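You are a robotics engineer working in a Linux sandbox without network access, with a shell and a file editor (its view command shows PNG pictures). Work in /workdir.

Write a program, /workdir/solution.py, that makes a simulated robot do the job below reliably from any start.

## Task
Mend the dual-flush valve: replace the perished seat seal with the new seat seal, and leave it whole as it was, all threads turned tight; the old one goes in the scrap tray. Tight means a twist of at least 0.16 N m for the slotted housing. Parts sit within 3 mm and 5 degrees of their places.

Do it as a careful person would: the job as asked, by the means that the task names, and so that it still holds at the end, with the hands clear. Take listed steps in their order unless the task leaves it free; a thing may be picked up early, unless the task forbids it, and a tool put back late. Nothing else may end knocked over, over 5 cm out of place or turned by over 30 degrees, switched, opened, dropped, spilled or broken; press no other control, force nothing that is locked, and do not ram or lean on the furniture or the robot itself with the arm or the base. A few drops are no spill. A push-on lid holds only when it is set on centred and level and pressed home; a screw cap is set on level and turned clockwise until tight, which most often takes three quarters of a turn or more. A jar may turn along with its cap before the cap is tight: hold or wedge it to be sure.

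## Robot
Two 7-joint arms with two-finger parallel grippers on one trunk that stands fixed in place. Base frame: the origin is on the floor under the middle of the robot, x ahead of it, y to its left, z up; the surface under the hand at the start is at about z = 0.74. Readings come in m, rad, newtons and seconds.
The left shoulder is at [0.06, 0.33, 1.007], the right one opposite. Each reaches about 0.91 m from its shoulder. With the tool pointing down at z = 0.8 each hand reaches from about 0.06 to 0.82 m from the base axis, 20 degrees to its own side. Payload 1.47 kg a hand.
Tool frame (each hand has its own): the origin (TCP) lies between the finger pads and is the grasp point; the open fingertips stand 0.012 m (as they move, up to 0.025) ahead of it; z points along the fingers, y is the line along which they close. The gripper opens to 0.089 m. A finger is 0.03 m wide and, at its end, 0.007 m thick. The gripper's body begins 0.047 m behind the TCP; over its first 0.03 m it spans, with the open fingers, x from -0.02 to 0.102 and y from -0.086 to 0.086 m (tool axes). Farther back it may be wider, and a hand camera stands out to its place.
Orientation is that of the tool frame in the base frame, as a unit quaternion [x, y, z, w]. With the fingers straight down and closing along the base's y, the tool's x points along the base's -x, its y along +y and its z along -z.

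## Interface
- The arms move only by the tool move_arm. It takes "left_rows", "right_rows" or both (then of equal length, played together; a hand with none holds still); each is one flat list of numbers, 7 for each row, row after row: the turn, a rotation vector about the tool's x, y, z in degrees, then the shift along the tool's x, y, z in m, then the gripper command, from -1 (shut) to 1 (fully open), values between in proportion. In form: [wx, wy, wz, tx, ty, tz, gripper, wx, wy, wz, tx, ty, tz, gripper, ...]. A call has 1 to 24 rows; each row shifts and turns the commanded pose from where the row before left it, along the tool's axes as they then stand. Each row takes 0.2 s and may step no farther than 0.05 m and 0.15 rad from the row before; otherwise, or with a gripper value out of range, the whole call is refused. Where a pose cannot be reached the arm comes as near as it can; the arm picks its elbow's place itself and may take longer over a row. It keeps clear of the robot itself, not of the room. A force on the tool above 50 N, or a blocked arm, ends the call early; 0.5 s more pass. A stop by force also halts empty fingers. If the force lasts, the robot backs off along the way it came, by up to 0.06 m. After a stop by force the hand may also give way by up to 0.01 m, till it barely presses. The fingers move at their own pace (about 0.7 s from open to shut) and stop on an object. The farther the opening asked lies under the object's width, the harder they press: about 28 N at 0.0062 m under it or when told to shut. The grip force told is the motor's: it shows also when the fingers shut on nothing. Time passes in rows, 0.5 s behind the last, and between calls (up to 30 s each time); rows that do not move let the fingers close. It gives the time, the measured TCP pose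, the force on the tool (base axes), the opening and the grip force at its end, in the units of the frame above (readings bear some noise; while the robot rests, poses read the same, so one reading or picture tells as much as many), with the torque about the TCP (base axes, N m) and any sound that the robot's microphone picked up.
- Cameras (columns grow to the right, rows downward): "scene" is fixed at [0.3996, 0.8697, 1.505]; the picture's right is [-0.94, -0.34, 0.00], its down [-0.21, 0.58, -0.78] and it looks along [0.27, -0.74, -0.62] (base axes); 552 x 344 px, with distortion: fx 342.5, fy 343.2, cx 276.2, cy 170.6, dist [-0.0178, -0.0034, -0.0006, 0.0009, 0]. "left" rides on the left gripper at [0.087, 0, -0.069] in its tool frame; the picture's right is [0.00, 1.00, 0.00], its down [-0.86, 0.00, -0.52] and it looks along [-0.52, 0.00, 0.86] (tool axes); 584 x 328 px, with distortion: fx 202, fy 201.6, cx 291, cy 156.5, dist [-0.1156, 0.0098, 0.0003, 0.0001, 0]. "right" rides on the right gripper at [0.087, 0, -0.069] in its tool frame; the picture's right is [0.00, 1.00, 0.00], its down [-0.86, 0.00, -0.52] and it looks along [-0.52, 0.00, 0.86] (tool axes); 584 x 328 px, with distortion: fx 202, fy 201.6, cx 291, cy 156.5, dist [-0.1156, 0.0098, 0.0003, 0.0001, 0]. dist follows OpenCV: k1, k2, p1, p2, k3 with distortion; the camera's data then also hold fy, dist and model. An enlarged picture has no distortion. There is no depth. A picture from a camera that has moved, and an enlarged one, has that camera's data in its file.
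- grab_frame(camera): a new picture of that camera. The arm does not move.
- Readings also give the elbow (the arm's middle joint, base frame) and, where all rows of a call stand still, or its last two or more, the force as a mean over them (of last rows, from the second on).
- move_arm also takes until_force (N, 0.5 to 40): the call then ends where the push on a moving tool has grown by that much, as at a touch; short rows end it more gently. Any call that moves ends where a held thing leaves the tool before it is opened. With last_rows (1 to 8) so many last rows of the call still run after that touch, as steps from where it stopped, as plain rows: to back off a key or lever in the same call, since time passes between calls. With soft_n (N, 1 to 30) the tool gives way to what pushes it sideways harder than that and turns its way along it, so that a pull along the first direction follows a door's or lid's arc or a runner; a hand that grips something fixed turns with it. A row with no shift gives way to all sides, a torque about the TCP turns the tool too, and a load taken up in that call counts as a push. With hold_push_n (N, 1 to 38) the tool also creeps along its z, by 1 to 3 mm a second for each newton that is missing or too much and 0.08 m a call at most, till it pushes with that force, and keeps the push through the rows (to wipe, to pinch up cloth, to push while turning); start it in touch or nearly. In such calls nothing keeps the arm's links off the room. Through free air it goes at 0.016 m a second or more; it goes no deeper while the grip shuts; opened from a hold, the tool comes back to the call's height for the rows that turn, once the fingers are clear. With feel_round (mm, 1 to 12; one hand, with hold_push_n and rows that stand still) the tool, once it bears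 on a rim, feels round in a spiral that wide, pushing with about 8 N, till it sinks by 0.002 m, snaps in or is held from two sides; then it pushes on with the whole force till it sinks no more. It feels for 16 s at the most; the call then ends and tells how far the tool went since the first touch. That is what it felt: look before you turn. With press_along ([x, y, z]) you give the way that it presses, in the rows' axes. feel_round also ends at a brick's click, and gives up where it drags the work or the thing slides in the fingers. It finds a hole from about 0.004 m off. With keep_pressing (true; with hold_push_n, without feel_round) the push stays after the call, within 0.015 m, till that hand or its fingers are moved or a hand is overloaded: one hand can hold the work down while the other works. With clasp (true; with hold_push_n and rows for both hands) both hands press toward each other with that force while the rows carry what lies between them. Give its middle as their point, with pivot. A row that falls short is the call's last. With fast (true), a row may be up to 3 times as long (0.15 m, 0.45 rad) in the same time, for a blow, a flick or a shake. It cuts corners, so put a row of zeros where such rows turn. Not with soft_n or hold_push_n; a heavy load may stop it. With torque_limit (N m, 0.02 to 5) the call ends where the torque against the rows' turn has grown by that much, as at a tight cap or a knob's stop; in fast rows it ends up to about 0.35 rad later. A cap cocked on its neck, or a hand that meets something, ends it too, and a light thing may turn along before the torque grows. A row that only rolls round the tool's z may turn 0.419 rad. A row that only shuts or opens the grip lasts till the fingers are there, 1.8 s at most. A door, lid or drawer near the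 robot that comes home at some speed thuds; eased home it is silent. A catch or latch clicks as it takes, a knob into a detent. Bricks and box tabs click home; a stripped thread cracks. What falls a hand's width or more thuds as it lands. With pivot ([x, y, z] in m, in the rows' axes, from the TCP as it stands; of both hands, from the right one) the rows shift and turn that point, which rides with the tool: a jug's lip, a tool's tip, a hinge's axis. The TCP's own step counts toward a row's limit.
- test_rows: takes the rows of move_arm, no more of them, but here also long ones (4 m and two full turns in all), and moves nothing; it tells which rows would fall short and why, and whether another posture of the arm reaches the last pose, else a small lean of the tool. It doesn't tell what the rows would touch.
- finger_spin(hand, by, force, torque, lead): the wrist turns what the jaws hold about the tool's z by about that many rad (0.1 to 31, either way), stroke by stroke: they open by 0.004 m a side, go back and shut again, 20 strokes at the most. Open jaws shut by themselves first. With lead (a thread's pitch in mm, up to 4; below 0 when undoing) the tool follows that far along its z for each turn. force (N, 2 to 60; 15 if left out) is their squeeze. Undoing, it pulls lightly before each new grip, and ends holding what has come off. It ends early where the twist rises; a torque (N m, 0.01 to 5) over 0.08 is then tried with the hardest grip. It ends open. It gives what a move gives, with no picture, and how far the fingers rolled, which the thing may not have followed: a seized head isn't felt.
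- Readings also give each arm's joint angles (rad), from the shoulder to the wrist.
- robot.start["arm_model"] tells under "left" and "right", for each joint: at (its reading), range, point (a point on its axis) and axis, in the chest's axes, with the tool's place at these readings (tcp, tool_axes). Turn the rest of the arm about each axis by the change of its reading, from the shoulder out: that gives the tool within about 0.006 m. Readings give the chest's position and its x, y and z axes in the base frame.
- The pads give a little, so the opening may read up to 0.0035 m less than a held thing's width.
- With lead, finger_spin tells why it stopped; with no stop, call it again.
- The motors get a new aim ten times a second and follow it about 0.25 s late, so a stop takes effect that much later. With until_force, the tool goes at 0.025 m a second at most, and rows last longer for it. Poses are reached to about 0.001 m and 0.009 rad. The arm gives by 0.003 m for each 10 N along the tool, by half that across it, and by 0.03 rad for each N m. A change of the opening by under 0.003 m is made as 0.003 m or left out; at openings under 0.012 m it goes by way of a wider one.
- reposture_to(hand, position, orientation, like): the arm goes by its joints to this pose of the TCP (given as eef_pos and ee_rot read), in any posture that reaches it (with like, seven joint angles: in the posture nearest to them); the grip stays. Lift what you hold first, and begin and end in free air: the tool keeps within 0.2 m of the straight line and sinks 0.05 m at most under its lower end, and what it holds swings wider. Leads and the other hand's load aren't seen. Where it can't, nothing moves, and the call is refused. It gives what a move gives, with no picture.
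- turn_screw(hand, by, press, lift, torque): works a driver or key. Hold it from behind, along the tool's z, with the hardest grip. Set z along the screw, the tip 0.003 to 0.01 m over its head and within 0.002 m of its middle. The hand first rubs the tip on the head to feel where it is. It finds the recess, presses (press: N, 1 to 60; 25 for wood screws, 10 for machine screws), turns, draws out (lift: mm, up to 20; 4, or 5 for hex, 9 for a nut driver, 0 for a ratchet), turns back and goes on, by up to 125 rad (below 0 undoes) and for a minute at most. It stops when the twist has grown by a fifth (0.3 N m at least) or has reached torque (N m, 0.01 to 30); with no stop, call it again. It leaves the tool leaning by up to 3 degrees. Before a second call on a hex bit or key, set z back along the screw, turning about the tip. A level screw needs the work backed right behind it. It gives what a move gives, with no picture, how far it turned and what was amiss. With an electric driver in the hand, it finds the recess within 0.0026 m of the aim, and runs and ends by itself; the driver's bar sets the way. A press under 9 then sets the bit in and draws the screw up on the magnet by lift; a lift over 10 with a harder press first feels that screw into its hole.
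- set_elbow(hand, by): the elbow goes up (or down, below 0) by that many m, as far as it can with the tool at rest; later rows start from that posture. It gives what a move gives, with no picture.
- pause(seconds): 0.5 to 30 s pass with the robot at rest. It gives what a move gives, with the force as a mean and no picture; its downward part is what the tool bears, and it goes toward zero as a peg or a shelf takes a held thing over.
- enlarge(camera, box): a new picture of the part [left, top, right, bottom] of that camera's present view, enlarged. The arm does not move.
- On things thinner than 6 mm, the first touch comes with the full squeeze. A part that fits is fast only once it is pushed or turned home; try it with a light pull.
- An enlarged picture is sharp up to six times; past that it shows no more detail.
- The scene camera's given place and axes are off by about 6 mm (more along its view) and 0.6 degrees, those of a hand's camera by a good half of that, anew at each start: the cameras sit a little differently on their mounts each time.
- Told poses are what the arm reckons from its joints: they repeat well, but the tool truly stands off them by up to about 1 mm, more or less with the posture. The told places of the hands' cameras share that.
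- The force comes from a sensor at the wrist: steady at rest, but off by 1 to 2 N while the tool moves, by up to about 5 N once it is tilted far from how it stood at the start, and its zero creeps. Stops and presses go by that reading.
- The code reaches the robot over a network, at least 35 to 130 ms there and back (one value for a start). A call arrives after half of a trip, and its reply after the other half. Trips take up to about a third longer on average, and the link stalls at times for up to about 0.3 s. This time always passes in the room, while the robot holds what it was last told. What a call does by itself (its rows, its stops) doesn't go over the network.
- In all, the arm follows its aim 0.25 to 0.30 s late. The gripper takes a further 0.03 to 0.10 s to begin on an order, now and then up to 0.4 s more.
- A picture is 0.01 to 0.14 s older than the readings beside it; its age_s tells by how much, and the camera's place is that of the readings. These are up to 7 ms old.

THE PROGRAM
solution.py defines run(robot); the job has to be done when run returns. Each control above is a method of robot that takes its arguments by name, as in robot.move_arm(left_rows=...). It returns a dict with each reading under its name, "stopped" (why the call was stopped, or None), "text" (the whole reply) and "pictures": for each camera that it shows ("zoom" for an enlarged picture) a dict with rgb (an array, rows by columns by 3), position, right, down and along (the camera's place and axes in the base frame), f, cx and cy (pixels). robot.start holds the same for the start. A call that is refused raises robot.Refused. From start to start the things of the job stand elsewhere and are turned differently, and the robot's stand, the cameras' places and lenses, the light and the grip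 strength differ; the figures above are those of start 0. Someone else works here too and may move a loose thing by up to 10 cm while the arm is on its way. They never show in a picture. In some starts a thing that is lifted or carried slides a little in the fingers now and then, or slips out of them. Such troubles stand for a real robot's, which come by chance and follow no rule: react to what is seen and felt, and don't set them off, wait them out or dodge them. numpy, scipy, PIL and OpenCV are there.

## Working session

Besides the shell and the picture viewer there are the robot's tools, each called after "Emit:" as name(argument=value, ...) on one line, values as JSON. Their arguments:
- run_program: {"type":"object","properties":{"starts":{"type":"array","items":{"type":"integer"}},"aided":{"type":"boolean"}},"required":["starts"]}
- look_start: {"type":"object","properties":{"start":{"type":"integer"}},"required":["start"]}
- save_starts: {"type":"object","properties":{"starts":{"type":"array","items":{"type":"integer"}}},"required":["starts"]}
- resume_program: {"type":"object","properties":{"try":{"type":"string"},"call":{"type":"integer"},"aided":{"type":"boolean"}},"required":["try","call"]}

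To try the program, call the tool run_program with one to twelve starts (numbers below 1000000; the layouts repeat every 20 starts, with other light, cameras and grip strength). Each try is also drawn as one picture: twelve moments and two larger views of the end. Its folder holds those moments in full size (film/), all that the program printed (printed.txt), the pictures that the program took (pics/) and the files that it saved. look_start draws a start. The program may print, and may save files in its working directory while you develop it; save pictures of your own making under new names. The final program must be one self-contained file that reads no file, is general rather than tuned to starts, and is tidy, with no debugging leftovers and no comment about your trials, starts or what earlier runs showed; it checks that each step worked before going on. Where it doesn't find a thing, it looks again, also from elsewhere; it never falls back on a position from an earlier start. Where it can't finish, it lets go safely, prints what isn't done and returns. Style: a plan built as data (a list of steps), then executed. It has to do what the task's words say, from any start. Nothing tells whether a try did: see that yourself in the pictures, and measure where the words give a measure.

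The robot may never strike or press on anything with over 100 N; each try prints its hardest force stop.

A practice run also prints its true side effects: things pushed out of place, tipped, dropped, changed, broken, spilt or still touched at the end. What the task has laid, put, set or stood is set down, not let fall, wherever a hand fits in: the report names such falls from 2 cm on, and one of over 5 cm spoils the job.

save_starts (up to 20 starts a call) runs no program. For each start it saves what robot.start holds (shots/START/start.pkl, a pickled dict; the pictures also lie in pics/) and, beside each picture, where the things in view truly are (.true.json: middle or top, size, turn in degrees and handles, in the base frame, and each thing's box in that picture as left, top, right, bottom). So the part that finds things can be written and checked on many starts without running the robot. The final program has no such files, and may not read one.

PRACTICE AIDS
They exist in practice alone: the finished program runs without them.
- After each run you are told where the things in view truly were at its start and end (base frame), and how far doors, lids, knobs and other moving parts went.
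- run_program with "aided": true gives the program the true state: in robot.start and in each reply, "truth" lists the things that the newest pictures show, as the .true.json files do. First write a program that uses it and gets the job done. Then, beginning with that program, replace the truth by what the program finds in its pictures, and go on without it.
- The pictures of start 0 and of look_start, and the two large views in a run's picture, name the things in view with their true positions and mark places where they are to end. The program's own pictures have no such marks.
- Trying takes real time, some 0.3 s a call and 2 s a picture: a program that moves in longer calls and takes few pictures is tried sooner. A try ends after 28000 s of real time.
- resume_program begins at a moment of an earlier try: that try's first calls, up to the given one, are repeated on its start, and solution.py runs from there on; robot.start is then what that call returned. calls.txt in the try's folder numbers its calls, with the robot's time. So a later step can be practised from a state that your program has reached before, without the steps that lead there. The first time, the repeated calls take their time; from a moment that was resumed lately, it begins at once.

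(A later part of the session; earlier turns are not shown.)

```bash
cd /workdir; cat dev/p1.py
```

```text
"""Mend a dual-flush valve: strip it, swap its seat seal and build it up again.

Every loose part is a ring or a cup on the valve's upright tube. The hand carries each one leaning
forward and pinched near the fingers' lowest corner, so that the gripper's body passes the tube
and its camera sees the part side on. Parts are found by colour and then measured by laying their
outlines on the edges of the picture. Only the housing's thread is worked from above.
"""
import functools
import math
from dataclasses import dataclass, field

import cv2
import numpy as np
from scipy.ndimage import gaussian_filter1d
from scipy.spatial.transform import Rotation

# ---------------------------------------------------------------- geometry

UP = np.array([0.0, 0.0, 1.0])
UPSIDE_DOWN = np.diag([-1.0, 1.0, -1.0])


def unit(v):
    return v / np.maximum(np.linalg.norm(v, axis=-1, keepdims=True), 1e-12)


def spin(rotvec):
    return Rotation.from_rotvec(rotvec).as_matrix()


def ramp(x, zero, one):
    return np.clip((x - zero) / (one - zero), 0.0, 1.0)


def apart(a, b):
    """The distance between places, heights left aside."""
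    return np.linalg.norm((np.asarray(a) - b)[..., :2], axis=-1)


def at_height(points, z):
    moved = np.array(points, float)
    moved[..., 2] = z
    return moved


def turned(yaw):
    """A turn about the vertical (degrees), or one for each of several angles."""
    return spin(np.multiply.outer(np.radians(yaw), UP))


def tool_axes(yaw, lean):
    """The fingers point down, leaning forward by lean towards the heading yaw (degrees)."""
    return turned(yaw) @ spin([0, -math.radians(lean), 0]) @ UPSIDE_DOWN


def level_axes(axes):
    """Ahead, sideways and up, for a tool whose fingers close level."""
    side = unit(axes[:, 1] * [1, 1, 0])
    return np.column_stack([np.cross(side, UP), side, UP])


def lattice(*spans):
    """All combinations of the (first, last, step) spans, one to a row."""
    ticks = [np.arange(first, last + step / 2, step) for first, last, step in spans]
    return np.stack(np.meshgrid(*ticks, indexing="ij"), -1).reshape(-1, len(spans))


@dataclass
class Fix:
    """Where a thing is: its origin, its axes, and the share of its edges that a picture bears out."""
    base: np.ndarray
    axes: np.ndarray = field(default_factory=lambda: np.eye(3))
    quality: float = 0.0
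    points: int = 0         # on those edges

    @property
    def axis(self):
        return self.axes[:, 2]

    @property
    def tilt(self):
        return math.degrees(math.acos(np.clip(self.axis[2], -1, 1)))

    @property
    def on_end(self):
        return abs(self.axis[2]) > 0.96


def best_of(fixes, least):
    """The best of the fixes that are better than least; None if there is none."""
    return max((fix for fix in fixes if fix and fix.quality > least), key=lambda fix: fix.quality, default=None)


@dataclass(frozen=True)
class Shape:
    """Coaxial drums (radius, bottom, top, rounding below, rounding above).

    A rounding of None marks an end that runs on into something else and so has no edge.
    Given the radii of the bores at both ends, it shows the edges within its outline too."""
    drums: tuple
    bores: tuple = ()

    @property
    def radius(self):
        return max(drum[0] for drum in self.drums)

    @property
    def height(self):
        return max(drum[2] for drum in self.drums)

    def middle(self, fix):
        return fix.base + self.height / 2 * fix.axis

    def sole(self, axis):
        """How far its lowest point lies under its middle when its axis points this way."""
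        across = math.sqrt(max(0.0, 1 - axis[2] ** 2))
        return max(drum[0] * across + (self.height / 2 - level) * axis[2] for drum in self.drums for level in drum[1:3])

    def footing(self, fix):
        """The point under its middle, at the height of its lowest point."""
        return self.middle(fix) - self.sole(fix.axis) * UP

    def resting(self, footing, axes):
        """Its base when it rests on this footing."""
        return footing + self.sole(axes[:, 2]) * UP - self.height / 2 * axes[:, 2]

    def edges(self, base, axes, eye, count=14):
        """Points on the outline seen from eye, their tangents, their outward sides, which are in sight."""
        axis, base = axes[:, 2], np.asarray(base, float)[..., None, :]
        height = np.sum((eye - base) * axis, -1, keepdims=True)
        across = eye - base - height * axis
        span = np.maximum(np.linalg.norm(across, axis=-1, keepdims=True), 1e-9)
        near, side = across / span, np.cross(axis, across / span)
        steps = ((np.arange(count) + 0.5) / count)[:, None]
        found = []

        def radial(angle):
            return np.cos(angle) * near + np.sin(angle) * side

        def add(points, tangents, outward, swell=0.0):
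            normals = unit(np.cross(tangents, points - eye))
            normals *= np.where(np.sum(normals * outward, -1, keepdims=True) < 0, -1, 1)
            found.append((points + swell * normals, tangents + 0 * points, normals))

        for radius, low, high, soft_low, soft_high in self.drums:
            limb = np.arccos(np.minimum(radius / span, 1.0))
            near_arc, far_arc = (2 * steps - 1) * limb, limb + steps * 2 * (np.pi - limb)
            for level, soft, sign in ((low, soft_low, -1), (high, soft_high, 1)):
                if soft is not None:
                    facing = (height - level) * sign / span
                    out = radial(np.where(facing > 0, far_arc, near_arc))
                    add(base + (radius - soft) * out + (level - sign * soft) * axis,
                        np.cross(axis, out), out + sign * axis, soft)
                    if self.bores and soft < 0.001 and np.all(facing > 0.2):
                        out = radial(near_arc)
                        rim = base + (radius - soft / 2) * out + (level - sign * soft / 2) * axis
                        add(rim, np.cross(axis, out), out)
            if high - low > 0.002:
                levels = np.linspace(low + (soft_low or 0), high - (soft_high or 0),
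                                     2 + min(count, int((high - low) * count / 0.04)))
                for out in (radial(limb), radial(-limb)):
                    add(base + radius * out + (levels[1:, None] + levels[:-1, None]) / 2 * axis, axis, out)
        for bore, level, sign in zip(self.bores, (0.0, self.height), (-1, 1)):
            if bore and np.all((height - level) * sign > 0.2 * span):
                out = radial(np.concatenate([steps, steps + 1]) * np.pi)
                add(base + bore * out + level * axis, np.cross(axis, out), -out)
        points, tangents, normals = (np.concatenate(group, -2) for group in zip(*found))
        return points, tangents, normals, ~self.hides(points + 0.0005 * normals - base, axis, eye - base)

    def hides(self, points, axis, eye):
        """Which of the points one of the drums hides from eye."""
        hidden = np.zeros(points.shape[:-1], bool)
        if len(self.drums) == 1:
            return hidden
        rays = eye - points
        rise, level = rays @ axis + 1e-12, points @ axis
        flat_points, flat_rays = points - level[..., None] * axis, rays - rise[..., None] * axis
        closest = -np.sum(flat_points * flat_rays, -1) / np.sum(flat_rays ** 2, -1)
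        for radius, low, high, soft_low, soft_high in self.drums:
            soft = 0.3 * max(soft_low or 0, soft_high or 0)
            ends = (np.array([low + soft, high - soft]) - level[..., None]) / rise[..., None]
            enter, leave = np.maximum(ends.min(-1), 0), ends.max(-1)
            within = flat_points + np.clip(closest, enter, leave)[..., None] * flat_rays
            hidden |= (leave > enter) & (np.linalg.norm(within, axis=-1) < radius - soft)
        return hidden


@dataclass(frozen=True)
class Squashed:
    """A rubber shape pressed to a share of its width along its y."""
    shape: Shape
    share: float

    def edges(self, base, axes, eye, count=14):
        stretch = axes @ np.diag([self.share ** -0.5, self.share, 1]) @ axes.T
        origin, undo = np.asarray(base)[..., None, :], np.linalg.inv(stretch)
        points, tangents, normals, seen = self.shape.edges(base, axes, origin + (eye - origin) @ undo, count)
        return origin + (points - origin) @ stretch, unit(tangents @ stretch), unit(normals @ undo), seen


class OpenFingers:
    """The straight edges of the wide open fingers as their own camera sees them, in the tool's axes."""
    # Each edge of the finger on the +y side: its two ends and its outward side, in mm.
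    LINES = np.array([[[14.5, 52.6, 9.0], [14.5, 52.6, -3.5], [0, 1, 0]],
                      [[14.5, 53.4, -7.0], [14.5, 53.4, -16.0], [0, 1, 0]],
                      [[14.5, 47.2, 10.7], [14.5, 50.7, 10.7], [0, 0, 1]],
                      [[10.0, 44.75, 10.8], [-10.0, 44.75, 10.8], [0, -1, 0]],
                      [[-14.5, 44.4, 6.0], [-14.5, 44.4, -22.0], [0, -1, 0]]]) / 1000

    def edges(self, base, axes, eye, count=10):
        lines = np.concatenate([self.LINES, self.LINES * [1, -1, 1]]) @ axes.T
        first, last, outward = np.repeat(lines, count, 0).transpose(1, 0, 2)
        steps = np.tile(np.linspace(0, 1, count), len(lines))[:, None]
        points = np.asarray(base)[..., None, :] + first + steps * (last - first)
        normals = unit(np.cross(last - first, points - eye))
        normals *= np.where(np.sum(normals * outward, -1, keepdims=True) < 0, -1, 1)
        return points, unit(last - first) + 0 * points, normals, np.ones(points.shape[:-1], bool)


# ---------------------------------------------------------------- pictures

GAMMA = 2.2
# Each colour: its hue's middle and half width (degrees), its least and most saturation.
COLOURS = {"blue": (217, 20, 0.40, 2.0), "yellow": (48, 14, 0.45, 2.0), "green": (132, 25, 0.34, 2.0),
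           "red": (2, 11, 0.42, 2.0), "orange": (16, 9, 0.45, 2.0), "brown": (35, 25, 0.18, 0.72)}


def hsv(rgb):
    return np.moveaxis(cv2.cvtColor((rgb / 255).astype(np.float32), cv2.COLOR_RGB2HSV), -1, 0)


def sample(image, uv):
    """The image's values at an array of pixel places."""
    flat = uv.reshape(-1, 2).astype(np.float32)
    padded = np.resize(flat, (len(flat) // 1024 + 1, 1024, 2))
    values = cv2.remap(image, padded, None, cv2.INTER_LINEAR, borderMode=cv2.BORDER_REPLICATE)
    return values.reshape(-1, *image.shape[2:])[:len(flat)].reshape(uv.shape[:-1] + image.shape[2:])


class View:
    """A picture, with the place and the axes (right, down, along) of its camera."""

    def __init__(self, picture, eye=None, axes=None):
        self.picture, self.rgb = picture, picture["rgb"].astype(np.float32)
        self.eye = np.array(picture["position"]) if eye is None else eye
        self.axes = np.column_stack([picture[k] for k in ("right", "down", "along")]) if axes is None else axes
        self.focal = np.array([picture["f"], picture.get("fy", picture["f"])])
        self.middle = np.array([picture["cx"], picture["cy"]])
        self.lens = picture.get("dist", np.zeros(5))
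        self.size = np.array(self.rgb.shape[1::-1])
        self.grain = max(1.0, picture["f"] / 260)  # pixels to the finest step worth looking at
        self.smooth = cv2.GaussianBlur(self.rgb, (0, 0), 0.6 * self.grain)
        self.tint = functools.lru_cache(self.tint)

    def project(self, points):
        local = (np.asarray(points) - self.eye) @ self.axes
        x, y = np.moveaxis(local[..., :2] / np.maximum(local[..., 2:], 1e-3), -1, 0)
        k1, k2, p1, p2, k3 = self.lens
        r2 = np.minimum(x * x + y * y, 6.0)
        k = 1 + r2 * (k1 + r2 * (k2 + r2 * k3))
        bent = [x * k + 2 * p1 * x * y + p2 * (r2 + 2 * x * x), y * k + 2 * p2 * x * y + p1 * (r2 + 2 * y * y)]
        return np.stack(bent, -1) * self.focal + self.middle

    def shows(self, uv, margin=2):
        return np.all((uv >= margin) & (uv <= self.size - 1 - margin), axis=-1)

    def tint(self, colour):
        """How well each pixel suits a colour, from 0 to 1."""
        hue, saturation, value = hsv(self.smooth)
        red, green, blue = np.moveaxis(np.log(self.smooth + 3), -1, 0)
        if colour == "brown":       # it is so dull that the colour cast has to be taken out first
            cast = np.clip(np.median((red - blue)[saturation <= max(0.4, saturation.min())]), -0.35, 0.3)
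            hue, saturation, value = hsv(self.smooth * np.exp([-cast / 2, 0, cast / 2]))
        if colour in ("grey", "table"):
            greenness = green - (red + blue) / 2
            bare = (greenness > 0.1) & (saturation < 0.33) & (value > 0.18)
            usual = float(np.median(greenness[bare])) if bare.mean() > 0.05 else 0.16
            likeness = (ramp(greenness, usual - 0.035, usual - 0.085) * ramp(greenness, -0.12, -0.06)
                        if colour == "grey" else ramp(np.abs(greenness - usual), 0.09, 0.06))
            return likeness * ramp(saturation, 0.38, 0.3) * ramp(value, 0.12, 0.2)
        middle, width, least, most = COLOURS[colour]
        return (ramp(np.abs((hue - middle + 180) % 360 - 180), width + 3, width - 3) * ramp(value, 0.02, 0.06)
                * ramp(saturation, least - 0.08, least + 0.08) * ramp(saturation, most + 0.05, most - 0.05))


def match(view, shape, colour, bases, axes=np.eye(3), slack=0.002):
    """The one of the bases at which the shape stands out best, by colour or else by plain contrast."""
    image, scores = view.tint(colour) if colour else view.smooth, []

    def change(points, way):
        return sample(image, view.project(points - slack * way)) - sample(image, view.project(points + slack * way))

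    for some in np.array_split(bases, len(bases) // 1500 + 1):
        points, tangents, normals, seen = shape.edges(some, axes, view.eye, 8)
        step = change(points, normals)
        if not colour:
            step = ramp(np.linalg.norm(step, axis=-1) - np.linalg.norm(change(points, tangents), axis=-1), 4, 30)
        counted = seen & view.shows(view.project(points + slack * normals))
        scores.append(np.sum(step * counted, -1) / np.maximum(counted.sum(-1), 0.7 * seen.sum(-1) + 1e-6))
    scores = np.concatenate(scores)
    close = (scores > scores.max() - 0.03) & (np.linalg.norm(bases - bases[scores.argmax()], axis=1) < 4 * slack)
    return Fix(bases[close].mean(0), axes, float(scores.max()))


def feel_edges(view, points, tangents, reach):
    """For each model point: its pixel, its normal, how far along that the picture's edge lies, its weight."""
    uv = view.project(points)
    along = unit(view.project(points + 1e-4 * tangents) - uv)
    out = along[:, ::-1] * [1, -1]
    steps = np.arange(-int(2 * reach + 8), int(2 * reach + 8) + 1) * 0.5
    grid = steps[None, :, None, None] * out[:, None, None] + np.array([[-1], [0], [1]]) * along[:, None, None]
    profile = sample(view.rgb, uv[:, None, None] + view.grain * grid).mean(2)
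    # An edge is chosen as the eye would see it, but placed in linear light, where blur doesn't shift it.
    strength, sharp = (2 * np.linalg.norm(gaussian_filter1d(values, 1.4, axis=1, order=1), axis=-1)
                       for values in (profile, (profile / 255) ** GAMMA))
    peaks = (strength >= np.roll(strength, 1, 1)) & (strength > np.roll(strength, -1, 1)) & (np.abs(steps) <= reach)
    merit = peaks * np.sqrt(strength) * np.exp(-0.5 * (steps / (0.6 * reach)) ** 2)
    each, best = np.arange(len(uv)), np.clip(merit.argmax(1), 2, len(steps) - 3)
    weight = ramp(strength[each, best], 1.5, 6.0) * (merit.max(1) > 0)
    best += np.argmax([sharp[each, best + k] for k in (-1, 0, 1)], 0) - 1
    before, peak, after = (sharp[each, best + k] for k in (-1, 0, 1))
    fine = np.clip(0.5 * (before - after) / np.minimum(before - 2 * peak + after, -1e-9), -0.7, 0.7)
    return uv, out, steps[best] + 0.5 * fine, weight


def fit(view, shape, guess, shifts, turns=(0, 0, 0), prior=None):
    """Shift and turn a shape until its edges lie on those of the picture.

    shifts (m) and turns (degrees) tell how far it may lie from the prior, along the prior's axes."""
    prior = prior or guess
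    spread = np.maximum(np.r_[shifts, np.radians(turns)], 1e-7)
    frame, base, axes = prior.axes, guess.base, guess.axes
    for reach in (4, 3, 2.5, 2, 1.5, 1.5):
        points, tangents, _, seen = shape.edges(base, axes, view.eye)
        seen &= view.shows(view.project(points), 3 * view.grain)
        if seen.sum() < 10:
            return Fix(base, axes)
        points = points[seen]
        uv, out, miss, weight = feel_edges(view, points, tangents[seen], reach)
        moves = list(frame.T) + [np.cross(turn, points - base) for turn in frame.T]
        slope = np.stack([np.sum((view.project(points + 1e-5 * move) - uv) * out, -1) for move in moves], -1)
        slope *= spread / (1e-5 * view.grain)
        twist = Rotation.from_matrix(axes @ frame.T).as_rotvec()
        off, step = np.r_[(base - prior.base) @ frame, twist @ frame] / spread, np.zeros(6)
        for width in np.array([0.7, 0.45, 0.3, 0.25]) * reach:
            trust = weight / (1 + ((miss - slope @ step) / width) ** 2) ** 2
            step = np.linalg.solve(slope.T @ (slope * trust[:, None]) + np.eye(6), slope.T @ (trust * miss) - off)
        base, axes = base + frame @ (step * spread)[:3], spin(frame @ (step * spread)[3:]) @ axes
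    lengths = np.sort(np.linalg.norm(uv[:, None] - uv, axis=-1), axis=1)[:, 1:3].mean(1)
    quality = np.average(weight * (np.abs(miss - slope @ step) < 0.8), weights=lengths)
    return Fix(base, axes, float(quality), len(points))


def best_fit(view, shape, guess, shifts, turns=(0, 0, 0), prior=None):
    """The best of several fits begun a little apart, since a highlight can draw one astray."""
    nudges = np.array([[0, 0, 0], [0, 0, 0.002], [0, 0, -0.002], [0.003, 0, 0], [-0.003, 0, 0]])
    fits = [fit(view, shape, Fix(guess.base + guess.axes @ nudge, guess.axes), shifts, turns, prior or guess)
            for nudge in nudges]
    return max(fits, key=lambda found: found.quality - 0.03 * (found is not fits[0]))


# ---------------------------------------------------------------- the valve's parts

@dataclass(frozen=True)
class Part:
    name: str
    colour: str
    shape: Shape
    seat: float            # the height of its bottom on the valve, from the tube's top
    width: float           # where it is pinched
    pinch: float           # the height of the fingers' lowest corner over its bottom
    bores: tuple           # the radii of its openings below and on top
    grip: float = 0.0      # the opening asked for to hold it; the fingers shut fully on all but rubber
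    rights: float = 16     # the tilt (degrees) from which it surely falls back on its bottom

    @property
    def opening(self):
        return 2 * self.shape.radius + 0.017

    @property
    def grey(self):
        return self.colour == "grey"

    @property
    def rubber(self):
        return self.grip > 0

    @property
    def one_way(self):
        """Whether its ends differ, so that it can be upside down."""
        return len(self.shape.drums) > 1 or self.bores[0] != self.bores[1]

    @property
    def ends(self):
        """Its axes on either end, as far as they differ."""
        return [np.eye(3), UPSIDE_DOWN] if self.one_way else [np.eye(3)]

    def tilted(self, tilts, step):
        """Its axes at these tilts, pointing every way, as far as they differ (degrees)."""
        return [turned(yaw) @ spin([0, math.radians(tilt), 0]) for tilt in tilts for yaw in range(0, 360, step)
                if self.one_way or (tilt, yaw) < (90, 180)]

    @property
    def bored(self):
        return Shape(self.shape.drums, self.bores)

    def flipped(self, fix):
        """The pose with its ends changed over."""
        return Fix(fix.base + self.shape.height * fix.axis, fix.axes @ UPSIDE_DOWN, fix.quality)

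    def leans(self, fix):
        """Whether it is tipped off its end or its side by enough to matter."""
        return abs((fix.tilt + 45) % 90 - 45) > min(10, 0.4 / self.shape.height)


def drum(radius, height, rounding=0.0005):
    return Shape(((radius, 0.0, height, 0.0005, rounding),))


CAP = Part("top cap", "blue", drum(0.0155, 0.022, 0.003), -0.016, 0.031, 0.002, (0.0117, 0.0))
COLLAR = Part("stop collar", "yellow", drum(0.019, 0.018), -0.054, 0.038, 0.0015, (0.012, 0.012))
HOUSING = Part("slotted housing", "grey", Shape(((0.029, 0.034, 0.12, None, 0.0055), (0.0296, 0.0, 0.018, 0.0, None))),
               -0.169, 0.058, 0.078, (0.026, 0.0125))
RING = Part("ballast ring", "grey", drum(0.018, 0.012), -0.094, 0.036, 0.0015, (0.0125, 0.0125))
FLOAT = Part("half-flush float", "green", drum(0.0225, 0.04), -0.134, 0.045, 0.008, (0.012, 0.012))
DISC = Part("lift disc", "red", Shape(((0.023, 0.0, 0.006, 0.0005, 0.0005), (0.016, 0.006, 0.016, None, 0.0005))),
            -0.150, 0.032, 0.0075, (0.012, 0.012), rights=71)
OLD_SEAL = Part("perished seat seal", "brown", drum(0.024, 0.008), -0.158, 0.048, -0.006, (0.015, 0.015), 0.027)
NEW_SEAL = Part("new seat seal", "orange", drum(0.024, 0.008), -0.158, 0.048, -0.006, (0.015, 0.015), 0.034)

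TUBE = Shape(((0.011, -0.03, 0.0, None, 0.0005),))
TUBE_MOUTH = Shape(TUBE.drums, (0.0, 0.009))
VALVE_HEAD = Shape(((0.0155, -0.016, 0.006, 0.0005, 0.003), (0.011, -0.036, -0.016, None, None),
                    (0.019, -0.054, -0.036, 0.0005, 0.0005)))
RING_FACE = Shape(((0.018, 0.0115, 0.012, 0.0, 0.0),), (0.0, 0.0125))   # its sides only mirror their surroundings
TRAY = drum(0.07, 0.035, 0.003)

TABLE = 0.74
TUBE_HEIGHT = 0.239     # of its top over the table
PLATE = 0.018           # of the stand's plate
CLAMPS = (-0.048, 0.048)        # to either side of the tube
TRAY_FLOOR = 0.004
BOARD = 0.006           # of the board that the new seal comes on
PEDESTAL = 0.016        # of the new seal's bottom
THREAD_PITCH = 0.0025
THREAD_TURN = 735       # degrees from tight to free
STROKE = 245            # degrees that the wrist turns the housing in one grip
TIGHT = 0.25            # N m


# ---------------------------------------------------------------- making out a lying part

def guess_at(view, part, footings, axes, slack):
    """The one of the footings on which a part with these axes stands out best."""
    shape, bases = part.shape, part.shape.resting(footings, axes)
    if len(bases) > 2000:
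        radius, _, top = shape.drums[0][:3]
        probes = [axes @ [0, radius - 0.004, top - 0.002], shape.height / 2 * axes[:, 2] + (radius - 0.003) * UP]
        spots = view.project(bases[:, None] + probes)
        liking = np.max(sample(view.tint(part.colour), spots) * view.shows(spots), -1)
        bases = bases[np.argsort(-liking)[:int(np.clip(np.sum(liking > 0.3), 1, 16000))]]
    if part is RING and abs(axes[2, 2]) > 0.8:
        return match(view, RING_FACE, None, bases, axes, 0.002)
    if part is RING and np.linalg.norm(view.eye - bases[0]) < 0.2:      # a low view shows the table in its face
        return match(view, part.bored, None, bases, axes, 0.002)
    return match(view, shape, part.colour, bases, axes, slack + 0.03 * shape.height * (abs(axes[2, 2]) < 0.99))


def guesses(view, part, footings, poses, slack):
    """A guess for each of the poses, the best first."""
    return sorted((guess_at(view, part, footings, axes, slack) for axes in poses), key=lambda fix: -fix.quality)


def best_pose(view, shape, resting, tipping, last):
    """The pose that the picture's edges bear out best, from guesses that may only turn and others that may tip too.

    One that points the same way as the last known pose has the benefit of the doubt."""
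    def merit(fix):
        return fix.points * (fix.quality - 0.42) * (1.5 if fix.axis @ last.axis > 0.8 else 1.0)

    def best(starts, tips):
        fits = [best_fit(view, shape, guess, 0.006 - 0.003 * np.abs(guess.axes[2]),
                         [10, 10, 0] if tips else 8 * np.abs(guess.axes[2]))
                for guess in starts if guess.quality > 0.35]
        return max(fits, key=merit, default=Fix(np.zeros(3)))

    rests = best(resting, False)
    leans = best(tipping, True) if rests.quality < 0.72 else rests
    return leans if not resting or leans.quality > max(rests.quality + 0.1, 0.78) else rests


def make_out(view, part, footings, last):
    """How a part lies on one of the footings; None if the view doesn't show it there."""
    ends = guesses(view, part, footings, part.ends, 0.002)
    sides = guesses(view, part, footings, part.tilted([90], 10), 0.002)
    sides = [guess for guess in sides if guess.quality > sides[0].quality - 0.1]
    aslant = guesses(view, part, footings, part.tilted([20, 40, 60, 120, 140, 160], 30), 0.002)[:4]
    found = best_pose(view, part.bored, ends + sides, aslant + sides[:2], last)
    return found if found.quality > 0.6 else None
```

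```bash
cd /workdir; sed -n 1,420p dev/p2.py
```

```text
# ---------------------------------------------------------------- pinching

FULL_GAP = 0.0888
PAD = 0.015             # half a finger's width
WRIST = 0.247           # how far it lies behind the TCP
LEAN = 42               # degrees: the gripper's body clears the tube, and its camera the table
LEAN_RANGE = (-68, 45)  # between these the hand can bring its fingertips down on the table
LEANS = (LEAN, -48, 32, 22, -30, 0)
SWING = 16              # degrees by which a hand heads outward, away from its wrist's stop
SWINGS = np.array([SWING, 8, 26, 36, 46, 58, 72, *range(90, 346, 15)])


def fingertips(gap):
    """How far the fingertips stand ahead of the TCP at this opening."""
    return float(np.interp(gap, [0.022, 0.036, 0.046, 0.058, 0.07, FULL_GAP],
                           [0.025, 0.0246, 0.0236, 0.0217, 0.019, 0.0123]))


def lowest_corner(axes, gap):
    """The height of the fingers' lowest corner over the TCP."""
    return axes[2, 2] * fingertips(gap) - abs(axes[2, 0]) * PAD


def hand_balls(gap):
    """Balls (x, y, z, radius) in the tool's axes that cover the fingers, the gripper's body and its camera."""
    tip, y = fingertips(gap), gap / 2
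    half = np.array([[-0.01, y + 0.004, tip - 0.005, 0.006], [0.01, y + 0.004, tip - 0.005, 0.006],
                     [-0.009, y + 0.007, tip - 0.025, 0.008], [0.009, y + 0.007, tip - 0.025, 0.008],
                     [0.0, y + 0.012, -0.03, 0.016], [0.0, 0.055, -0.07, 0.026],
                     [0.087, 0.015, -0.076, 0.016], [0.087, 0.04, -0.076, 0.016],
                     [0.045, 0.015, -0.09, 0.02], [0.0, 0.015, -0.1, 0.036], [-0.037, 0.0, -0.095, 0.02],
                     [0.0, 0.0, -0.17, 0.048]])
    return np.concatenate([half, half * [1, -1, 1, 1]])


def pinch_place(part, fix, axes, floor=0.0):
    """Where the TCP is when it pinches a part, the fingertips staying over the floor.

    A standing part is taken with the fingers' lowest corner. Any other is taken with the middle of the
    fingertips, short enough of its far end for the hand to stand it on that end."""
    height, tip, corner = part.shape.height, fingertips(part.width), lowest_corner(axes, part.width)
    if fix.tilt < (35 if part.rubber else 20):
        edge = np.clip(-axes[2, 0] / math.sin(math.radians(LEAN)), -1, 1) * PAD
        position = at_height(fix.base - axes @ [edge, 0, tip], fix.base[2] + part.pinch - corner)
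    else:
        aslant, crosswise, along = fix.axis @ axes
        depth = min(part.pinch + 0.006 * abs(along) + PAD * abs(aslant), height + 0.002)
        level = height / 2 if abs(crosswise) > 0.7 else height - depth if along > 0.3 else depth
        position = fix.base + level * fix.axis - (tip - 0.006) * axes[:, 2]
    return at_height(position, max(position[2], floor + 0.001 - corner))


def standoff(part, fix, axes):
    """From where the hand pinches a part to where its camera sees the part whole."""
    sole = part.shape.sole(fix.axis)
    if sole > 0.035 and abs(axes[2, 0]) > 0.1:
        return 0.01 * UP - 0.055 * unit(axes[:, 2] * [1, 1, 0])
    return (0.035 + sole / 2) * UP


def landing(part, axis):
    """The lean with which to set down a part whose axis points this way in the tool, and the part's tilt then.

    It is stood upright where the hand can lean that far, and else laid on its side."""
    if abs(axis[1]) > 0.7:
        return 20.0, 90.0
    upright = math.degrees(math.atan2(-axis[0], -axis[2]))
    lean = np.clip(upright, *LEAN_RANGE)
    if abs(upright - lean) <= part.rights:
        return lean, abs(upright - lean)
    sideways = upright - math.copysign(90, upright)
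    lean = np.clip(sideways, *LEAN_RANGE)
    return lean, 90 + abs(sideways - lean)


@dataclass(frozen=True)
class Block:
    """Something to keep clear of: an upright square with this half side, grown all round by the radius."""
    place: Fix
    radius: float
    top: float
    half: float = 0.0
    hollow: bool = False

    def beside(self, points):
        """How far the points lie from it, heights left aside."""
        over = np.abs((points - self.place.base) @ self.place.axes[:, :2]) - self.half
        distance = np.linalg.norm(np.maximum(over, 0), axis=-1) + np.minimum(over.max(-1), 0)
        return (np.abs(distance) if self.hollow else distance) - self.radius


def clearance(balls, blocks):
    """The least distance between any of the balls (x, y, z, radius) and any of the blocks."""
    gaps = [np.maximum(block.beside(balls[..., :3]), balls[..., 2] - block.top) - balls[..., 3] for block in blocks]
    return np.min(gaps, axis=(0, -1))


# ---------------------------------------------------------------- the arms

SWIFT, FAST, BRISK, SLOW = 0.0499, 0.04, 0.005, 0.0025      # m a row
REACH = 0.82            # from the shoulder, for the hand leaning forward
EASY_POSTURE = [1.2, -0.5, -0.45, 1.7, -0.25, 1.9, -2.4]
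IN_REACH, OTHER_POSTURE = "every row is in reach", "another posture"


class Mishap(Exception):
    """Something went wrong that another try may put right."""


class Arm:
    """One arm with its gripper and camera. Moves are reckoned from where it last reported to be."""

    def __init__(self, robot, side):
        self.robot, self.side, self.reading = robot, side, robot.start
        self.outward = 1 if side == "left" else -1
        chest_axes = np.array(robot.start["chest axes"])
        self.shoulder = robot.start["chest position"] + robot.start["arm_model"][side]["point"][0] @ chest_axes
        self.opening = FULL_GAP
        self.frame = robot.start["pictures"][side]
        told = View(self.frame)
        self.mount = self.axes.T @ (told.eye - self.position), self.axes.T @ told.axes

    def read(self, name):
        return np.array(self.reading[f"{self.side}_{name}"])

    @property
    def position(self):
        return self.read("eef_pos")

    @property
    def axes(self):
        return Rotation.from_quat(self.read("ee_rot")).as_matrix()

    @property
    def ahead(self):
        return level_axes(self.axes)[:, 0]

    @property
    def gap(self):
        return float(self.read("finger_gap"))

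    @property
    def pressing(self):
        return self.read("gripper_force") > 0.45

    @property
    def twisted(self):
        """Whether the upper arm, the wrist or the hand is turned over from the easy posture."""
        _, _, upper_roll, _, wrist_roll, wrist_bend, hand_roll = self.read("joint angles")
        return max(upper_roll, wrist_roll, hand_roll) > 1 or wrist_roll < -1 and wrist_bend < 0.1

    def straightened(self):
        """The pose with the hand in line with the forearm, in which the wrist can turn over on the spot."""
        wrist = self.position - WRIST * self.axes[:, 2]
        forearm = unit(wrist - self.read("elbow"))
        bend = math.acos(np.clip(self.axes[:, 2] @ forearm, -1, 1)) * unit(np.cross(self.axes[:, 2], forearm))
        return wrist + WRIST * forearm, spin(bend) @ self.axes

    def towards(self, points):
        return unit((points - self.shoulder) * [1, 1, 0])

    def facing(self, points, lean, swing=SWING):
        x, y, _ = self.towards(points).T
        return tool_axes(np.degrees(np.arctan2(y, x)) + self.outward * swing, lean)

    def strain(self, *points):
        """How hard the worst of these places is to work at, as a distance from the shoulder."""
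        distances = apart(points, self.shoulder)
        return max(*distances, *(1.17 - distances))

    def effort(self, positions, axes):
        """A cost for poses: off the easy heading, at a stretch, or so flat ahead that the wrist nears the table."""
        out, side, fingers = self.towards(positions), axes[..., 1], axes[..., 2]
        swing = self.outward * np.degrees(np.arctan2(-np.sum(side * out, -1), np.cross(out, side)[..., 2]))
        stretch = np.linalg.norm(positions - WRIST * fingers - self.shoulder, axis=-1)
        flatness = np.abs(np.sum(fingers * out, -1)) * ramp(fingers[..., 2], -0.6, -0.3)
        heading = 0.0001 * np.abs(swing - SWING) + 0.005 * (swing < 5)
        return np.where(stretch < 0.71, heading + 0.3 * np.maximum(stretch - 0.63, 0) + 0.06 * flatness, np.inf)

    def balls(self, gap, positions, axes):
        """Balls (x, y, z, radius) that cover the hand, the wrist and the forearm in these poses."""
        hand, positions = hand_balls(gap), positions[..., None, :]
        wrist = positions - WRIST * axes[..., None, :, 2]
        forearm = wrist + 0.12 * unit(self.shoulder + 0.3 * UP - wrist)
        middles = np.concatenate([positions + hand[:, :3] @ np.swapaxes(axes, -1, -2), wrist, forearm], -2)
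        return np.insert(middles, 3, np.append(hand[:, 3], [0.075, 0.06]), -1)

    def rows(self, stops, pace, turn_pace=0.13):
        rows, position, axes = [], self.position, self.axes
        for goal, goal_axes in stops:
            turn = Rotation.from_matrix(axes.T @ goal_axes).as_rotvec()
            count = max(1, math.ceil(max(np.linalg.norm(goal - position) / pace, np.linalg.norm(turn) / turn_pace)))
            for _ in range(count):
                rows.append([*np.degrees(turn / count), *((goal - position) @ axes / count)])
                axes = axes @ spin(turn / count)
            position = goal
        return rows

    def packed(self, rows):
        grip = min(1.0, 2 * self.opening / FULL_GAP - 1)
        return {f"{self.side}_rows": [float(number) for row in rows for number in (*row, grip)]}

    def verdict(self, *stops):
        return self.robot.test_rows(**self.packed(self.rows(stops, 1.0, 1.5)))["text"]

    def reaches(self, *stops):
        return IN_REACH in self.verdict(*stops)

    def play(self, rows, **limit):
        """Run the rows; True if a limit ended them, or a report of a loss while the fingers still press on rubber."""
        for first in range(0, len(rows), 24):
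            self.reading = self.robot.move_arm(**self.packed(rows[first:first + 24]), **limit)
            why = self.reading["stopped"]
            if why and limit and ("as was asked" in why or "torque" in why):
                return True
            if why and "left the tool" in why and self.opening and self.pressing:
                return True
            if why or "out of reach" in self.reading["text"]:
                raise Mishap(why or "a pose was out of reach")
        return False

    def move(self, *stops, pace=FAST):
        if self.play(self.rows(stops, pace)):
            self.play(self.rows(stops[-1:], pace))

    def shift(self, step, pace=FAST):
        self.move((self.position + step, self.axes), pace=pace)

    def feel(self, step, force, pace=BRISK):
        """Shift until done or until something pushes back with this force; True if something did."""
        return self.play(self.rows([(self.position + step, self.axes)], pace), until_force=force)

    def creep(self, goal, force=6, pace=BRISK):
        """Go to a place close to things, along a way that should be free."""
        for _ in range(2):
            if not self.feel(goal - self.position, force, pace):
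                return
        raise Mishap("something is in the hand's way")

    def roll(self, degrees, pace=20, lead=0.0, **limit):
        """Turn about the tool's z, advancing by lead for each turn; True if the limit ended it."""
        count = max(1, math.ceil(abs(degrees) / pace))
        return self.play([[0, 0, degrees / count, 0, 0, lead * degrees / count / 360]] * count, **limit)

    def wait(self, seconds):
        self.reading = self.robot.pause(seconds=seconds)

    def set_opening(self, opening):
        self.opening = opening
        for _ in range(3):
            self.reading = self.robot.move_arm(**self.packed([[0.0] * 6]))
            if "left the tool" not in (self.reading["stopped"] or ""):
                break

    def reposture(self, position, axes):
        """Go to a pose by the joints, in the easiest posture; False if there is no way there."""
        try:
            self.reading = self.robot.reposture_to(hand=self.side, position=position.tolist(), like=EASY_POSTURE,
                                                   orientation=Rotation.from_matrix(axes).as_quat().tolist())
        except self.robot.Refused:
            return False
        return True

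    def view(self, picture):
        eye, axes = self.mount
        return View(picture, self.position + self.axes @ eye, self.axes @ axes)

    def look(self, at=None, radius=None):
        """A whole picture, or an enlarged one of a ball of this radius round a point."""
        if at is not None:
            whole = self.view(self.frame)
            half = whole.size / whole.size[1] * whole.focal[0] * radius / max((at - whole.eye) @ whole.axes[:, 2], 0.05)
            if half[1] < 0.45 * whole.size[1]:
                half = np.maximum(half, whole.size / 12)
                middle = np.clip(whole.project(at), half, whole.size - half)
                box = [int(round(edge)) for edge in (*(middle - half), *(middle + half))]
                return self.view(self.robot.enlarge(camera=self.side, box=box)["pictures"]["zoom"])
        return self.view(self.robot.grab_frame(camera=self.side)["pictures"][self.side])

    def calibrate(self):
        """Learn how the camera truly sits from where it sees its own open fingers; True if it did."""
        self.set_opening(FULL_GAP)
        eye, axes = self.mount
        picture = self.look(self.position + self.axes @ [0, 0, -0.003], 0.04).picture
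        view, fingers = View(picture, eye, axes), OpenFingers()
        shifts = lattice((-0.0105, 0.0105, 0.0015), (-0.0105, 0.0105, 0.0015), (-0.015, 0.015, 0.0025)) @ axes.T
        guess = match(view, fingers, None, shifts, slack=0.001)
        found = fit(view, fingers, guess, [0.005] * 3, [0.35] * 3, Fix(np.zeros(3)))
        if found.quality > 0.7:
            self.mount = found.axes.T @ (eye - found.base), found.axes.T @ axes
        return found.quality > 0.7


# ---------------------------------------------------------------- the job

class Job:
    """What is known about the bench, and the actions that the plan is made of."""

    def __init__(self, robot):
        self.robot = robot
        self.arms = [Arm(robot, side) for side in ("left", "right")]
        self.arm = self.main = self.arms[0]
        self.calibrated = set()
        self.table = TABLE
        self.tube = self.plate = self.tray = self.board = None
        self.first_views = [View(robot.start["pictures"][camera]) for camera in ("left", "right", "scene")]
        self.on_tube = {part: part.seat for part in (CAP, COLLAR, HOUSING, RING, FLOAT, DISC, OLD_SEAL)}
        self.lying = {}         # parts off the valve: where each was last seen
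        self.held = self.hold = self.held_width = None  # the part in the hand, its pose in the tool, its width there
        self.spent = []         # the tool's axes in approaches that came to nothing
        self.balked = None      # the arm that last failed to get at a place
        self.misses = []        # places where a close look didn't show the part sought
        self.picks = 0          # tries at picking it up
        self.wound = 0.0        # degrees by which the wrist is rolled over the housing
        self.screwed = THREAD_TURN      # degrees by which the housing is screwed on

    # -------- getting about

    def safe_height(self):
        """The TCP's height at which the hand and what it holds pass over everything."""
        return self.table + TUBE_HEIGHT + 0.066 + (max(self.held.pinch, 0.0) if self.held else 0.0)

    def rise(self):
        if self.arm.position[2] < self.safe_height() - 0.005:
            self.arm.move((at_height(self.arm.position, self.safe_height()), self.arm.axes), pace=SWIFT)

    def above(self, positions):
        return at_height(positions, np.maximum(positions[..., 2], self.safe_height()))

    def arrive(self, position, axes):
        """Go over everything to above a pose, in a posture that can go down to it; False if there is none."""
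        arm, stops = self.arm, [(self.above(position), axes), (position, axes)]
        self.rise()
        verdict = arm.verdict(*stops)
        if OTHER_POSTURE in verdict or IN_REACH in verdict and arm.twisted and not self.held:
            self.untwist(position, axes)
            verdict = arm.verdict(*stops)
        if IN_REACH in verdict:
            arm.move(stops[0])
        return IN_REACH in verdict

    def travel(self, position, axes):
        if not self.arrive(position, axes):
            raise Mishap("the place is out of reach")

    def untwist(self, position, axes):
        """Go by the joints to well above a place, or short of it if it is far, in the arm's easiest posture."""
        arm = self.arm

        def aloft(position, axes):
            wrist = position - WRIST * axes[:, 2]
            back = max(apart(wrist, arm.shoulder) - 0.48, 0) * arm.towards(wrist)
            return at_height(position - back, max(position[2], self.safe_height() + 0.06)), axes

        def by_way_of(*pose):
            if arm.reaches(aloft(*pose)):
                arm.move(aloft(*pose))
            return arm.reposture(*aloft(position, axes))

        self.rise()
        if not (by_way_of(arm.position, arm.axes) or by_way_of(*arm.straightened())):
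            self.rest(arm)
            arm.reposture(*aloft(position, axes))
        if self.held and not self.holding():
            raise Mishap(f"the {self.held.name} has left the fingers")

    def descend(self, position):
        """Go above a place and straight down to it, gently from the height of the tallest loose part on."""
        arm, gentle = self.arm, position[2] + np.clip(self.table + 0.17 - position[2], 0.02, 0.13)
        gentle = max(gentle, self.safe_height() - 0.13) if self.held else gentle
        if arm.position[2] > gentle:
            arm.move((at_height(position, arm.position[2]), arm.axes), (at_height(position, gentle), arm.axes))
        arm.creep(position, 8)

    def rest(self, arm):
        """Put an arm away at its own side, untwisting it if that can be done."""
        ahead, aside = (0.14, 0.29) if self.balked else (0.3, 0.1)
        position = at_height(arm.shoulder + [ahead, aside * arm.outward, 0], self.table + 0.43)
        poses = [(position, arm.facing(position, lean, 25)) for lean in (0, LEAN)]
        if arm.position[2] < position[2] - 0.08:
            arm.move((at_height(arm.position, max(arm.position[2], self.safe_height())), arm.axes))
        if (arm.twisted or not arm.reaches(poses[0])) and arm.reposture(*poses[0]):
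            return
        for pose in poses:
            if arm.reaches(pose):
                arm.move(pose)
                return
        raise Mishap(f"the {arm.side} arm finds no way to its side")

    def use(self, arm):
        """Work with this arm from now on."""
        if arm is not self.arm or self.balked:      # the other arm may have been in the way
            self.rest(self.arms[arm is self.arms[0]])
            self.arm = arm
        for step in ([0, 0, 0], [-0.04, 0.05, 0], [0.08, 0.0, 0.0]):
            if arm not in self.calibrated:
                arm.shift(np.array(step) * [1, -arm.outward, 1])
                if arm.calibrate():
                    self.calibrated.add(arm)
        if arm not in self.calibrated:
            raise Mishap("the camera can't make out its own fingers")

    def use_best_for(self, *points):
        """Take the main arm if it reaches these places well, else the better one for all, else for the first."""
        def strain(arm, count=None):
            return arm.strain(*points[:count]) + 0.2 * (arm is self.balked)

        best = self.main if strain(self.main) < 0.78 else min(self.arms, key=strain)
        self.use(best if strain(best) < REACH else min(self.arms, key=lambda arm: strain(arm, 1)))

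    def hover(self, point):
        """Go to where the camera looks down on a point from the safe height; False if the arm can't."""
        arm = self.arm
        out, distance = arm.towards(point), apart(point, arm.shoulder)
        position = self.above(arm.shoulder * [1, 1, 0] + out * np.clip(distance - 0.1, 0.38, 0.62))
        slope = math.degrees(math.atan2(position[2] + 0.04 - point[2], (point - position) @ out + 0.1))
        return self.arrive(position, arm.facing(point, np.clip(76 - slope, 0, LEAN), 10))

    def overlook(self, point, radius=None):
```

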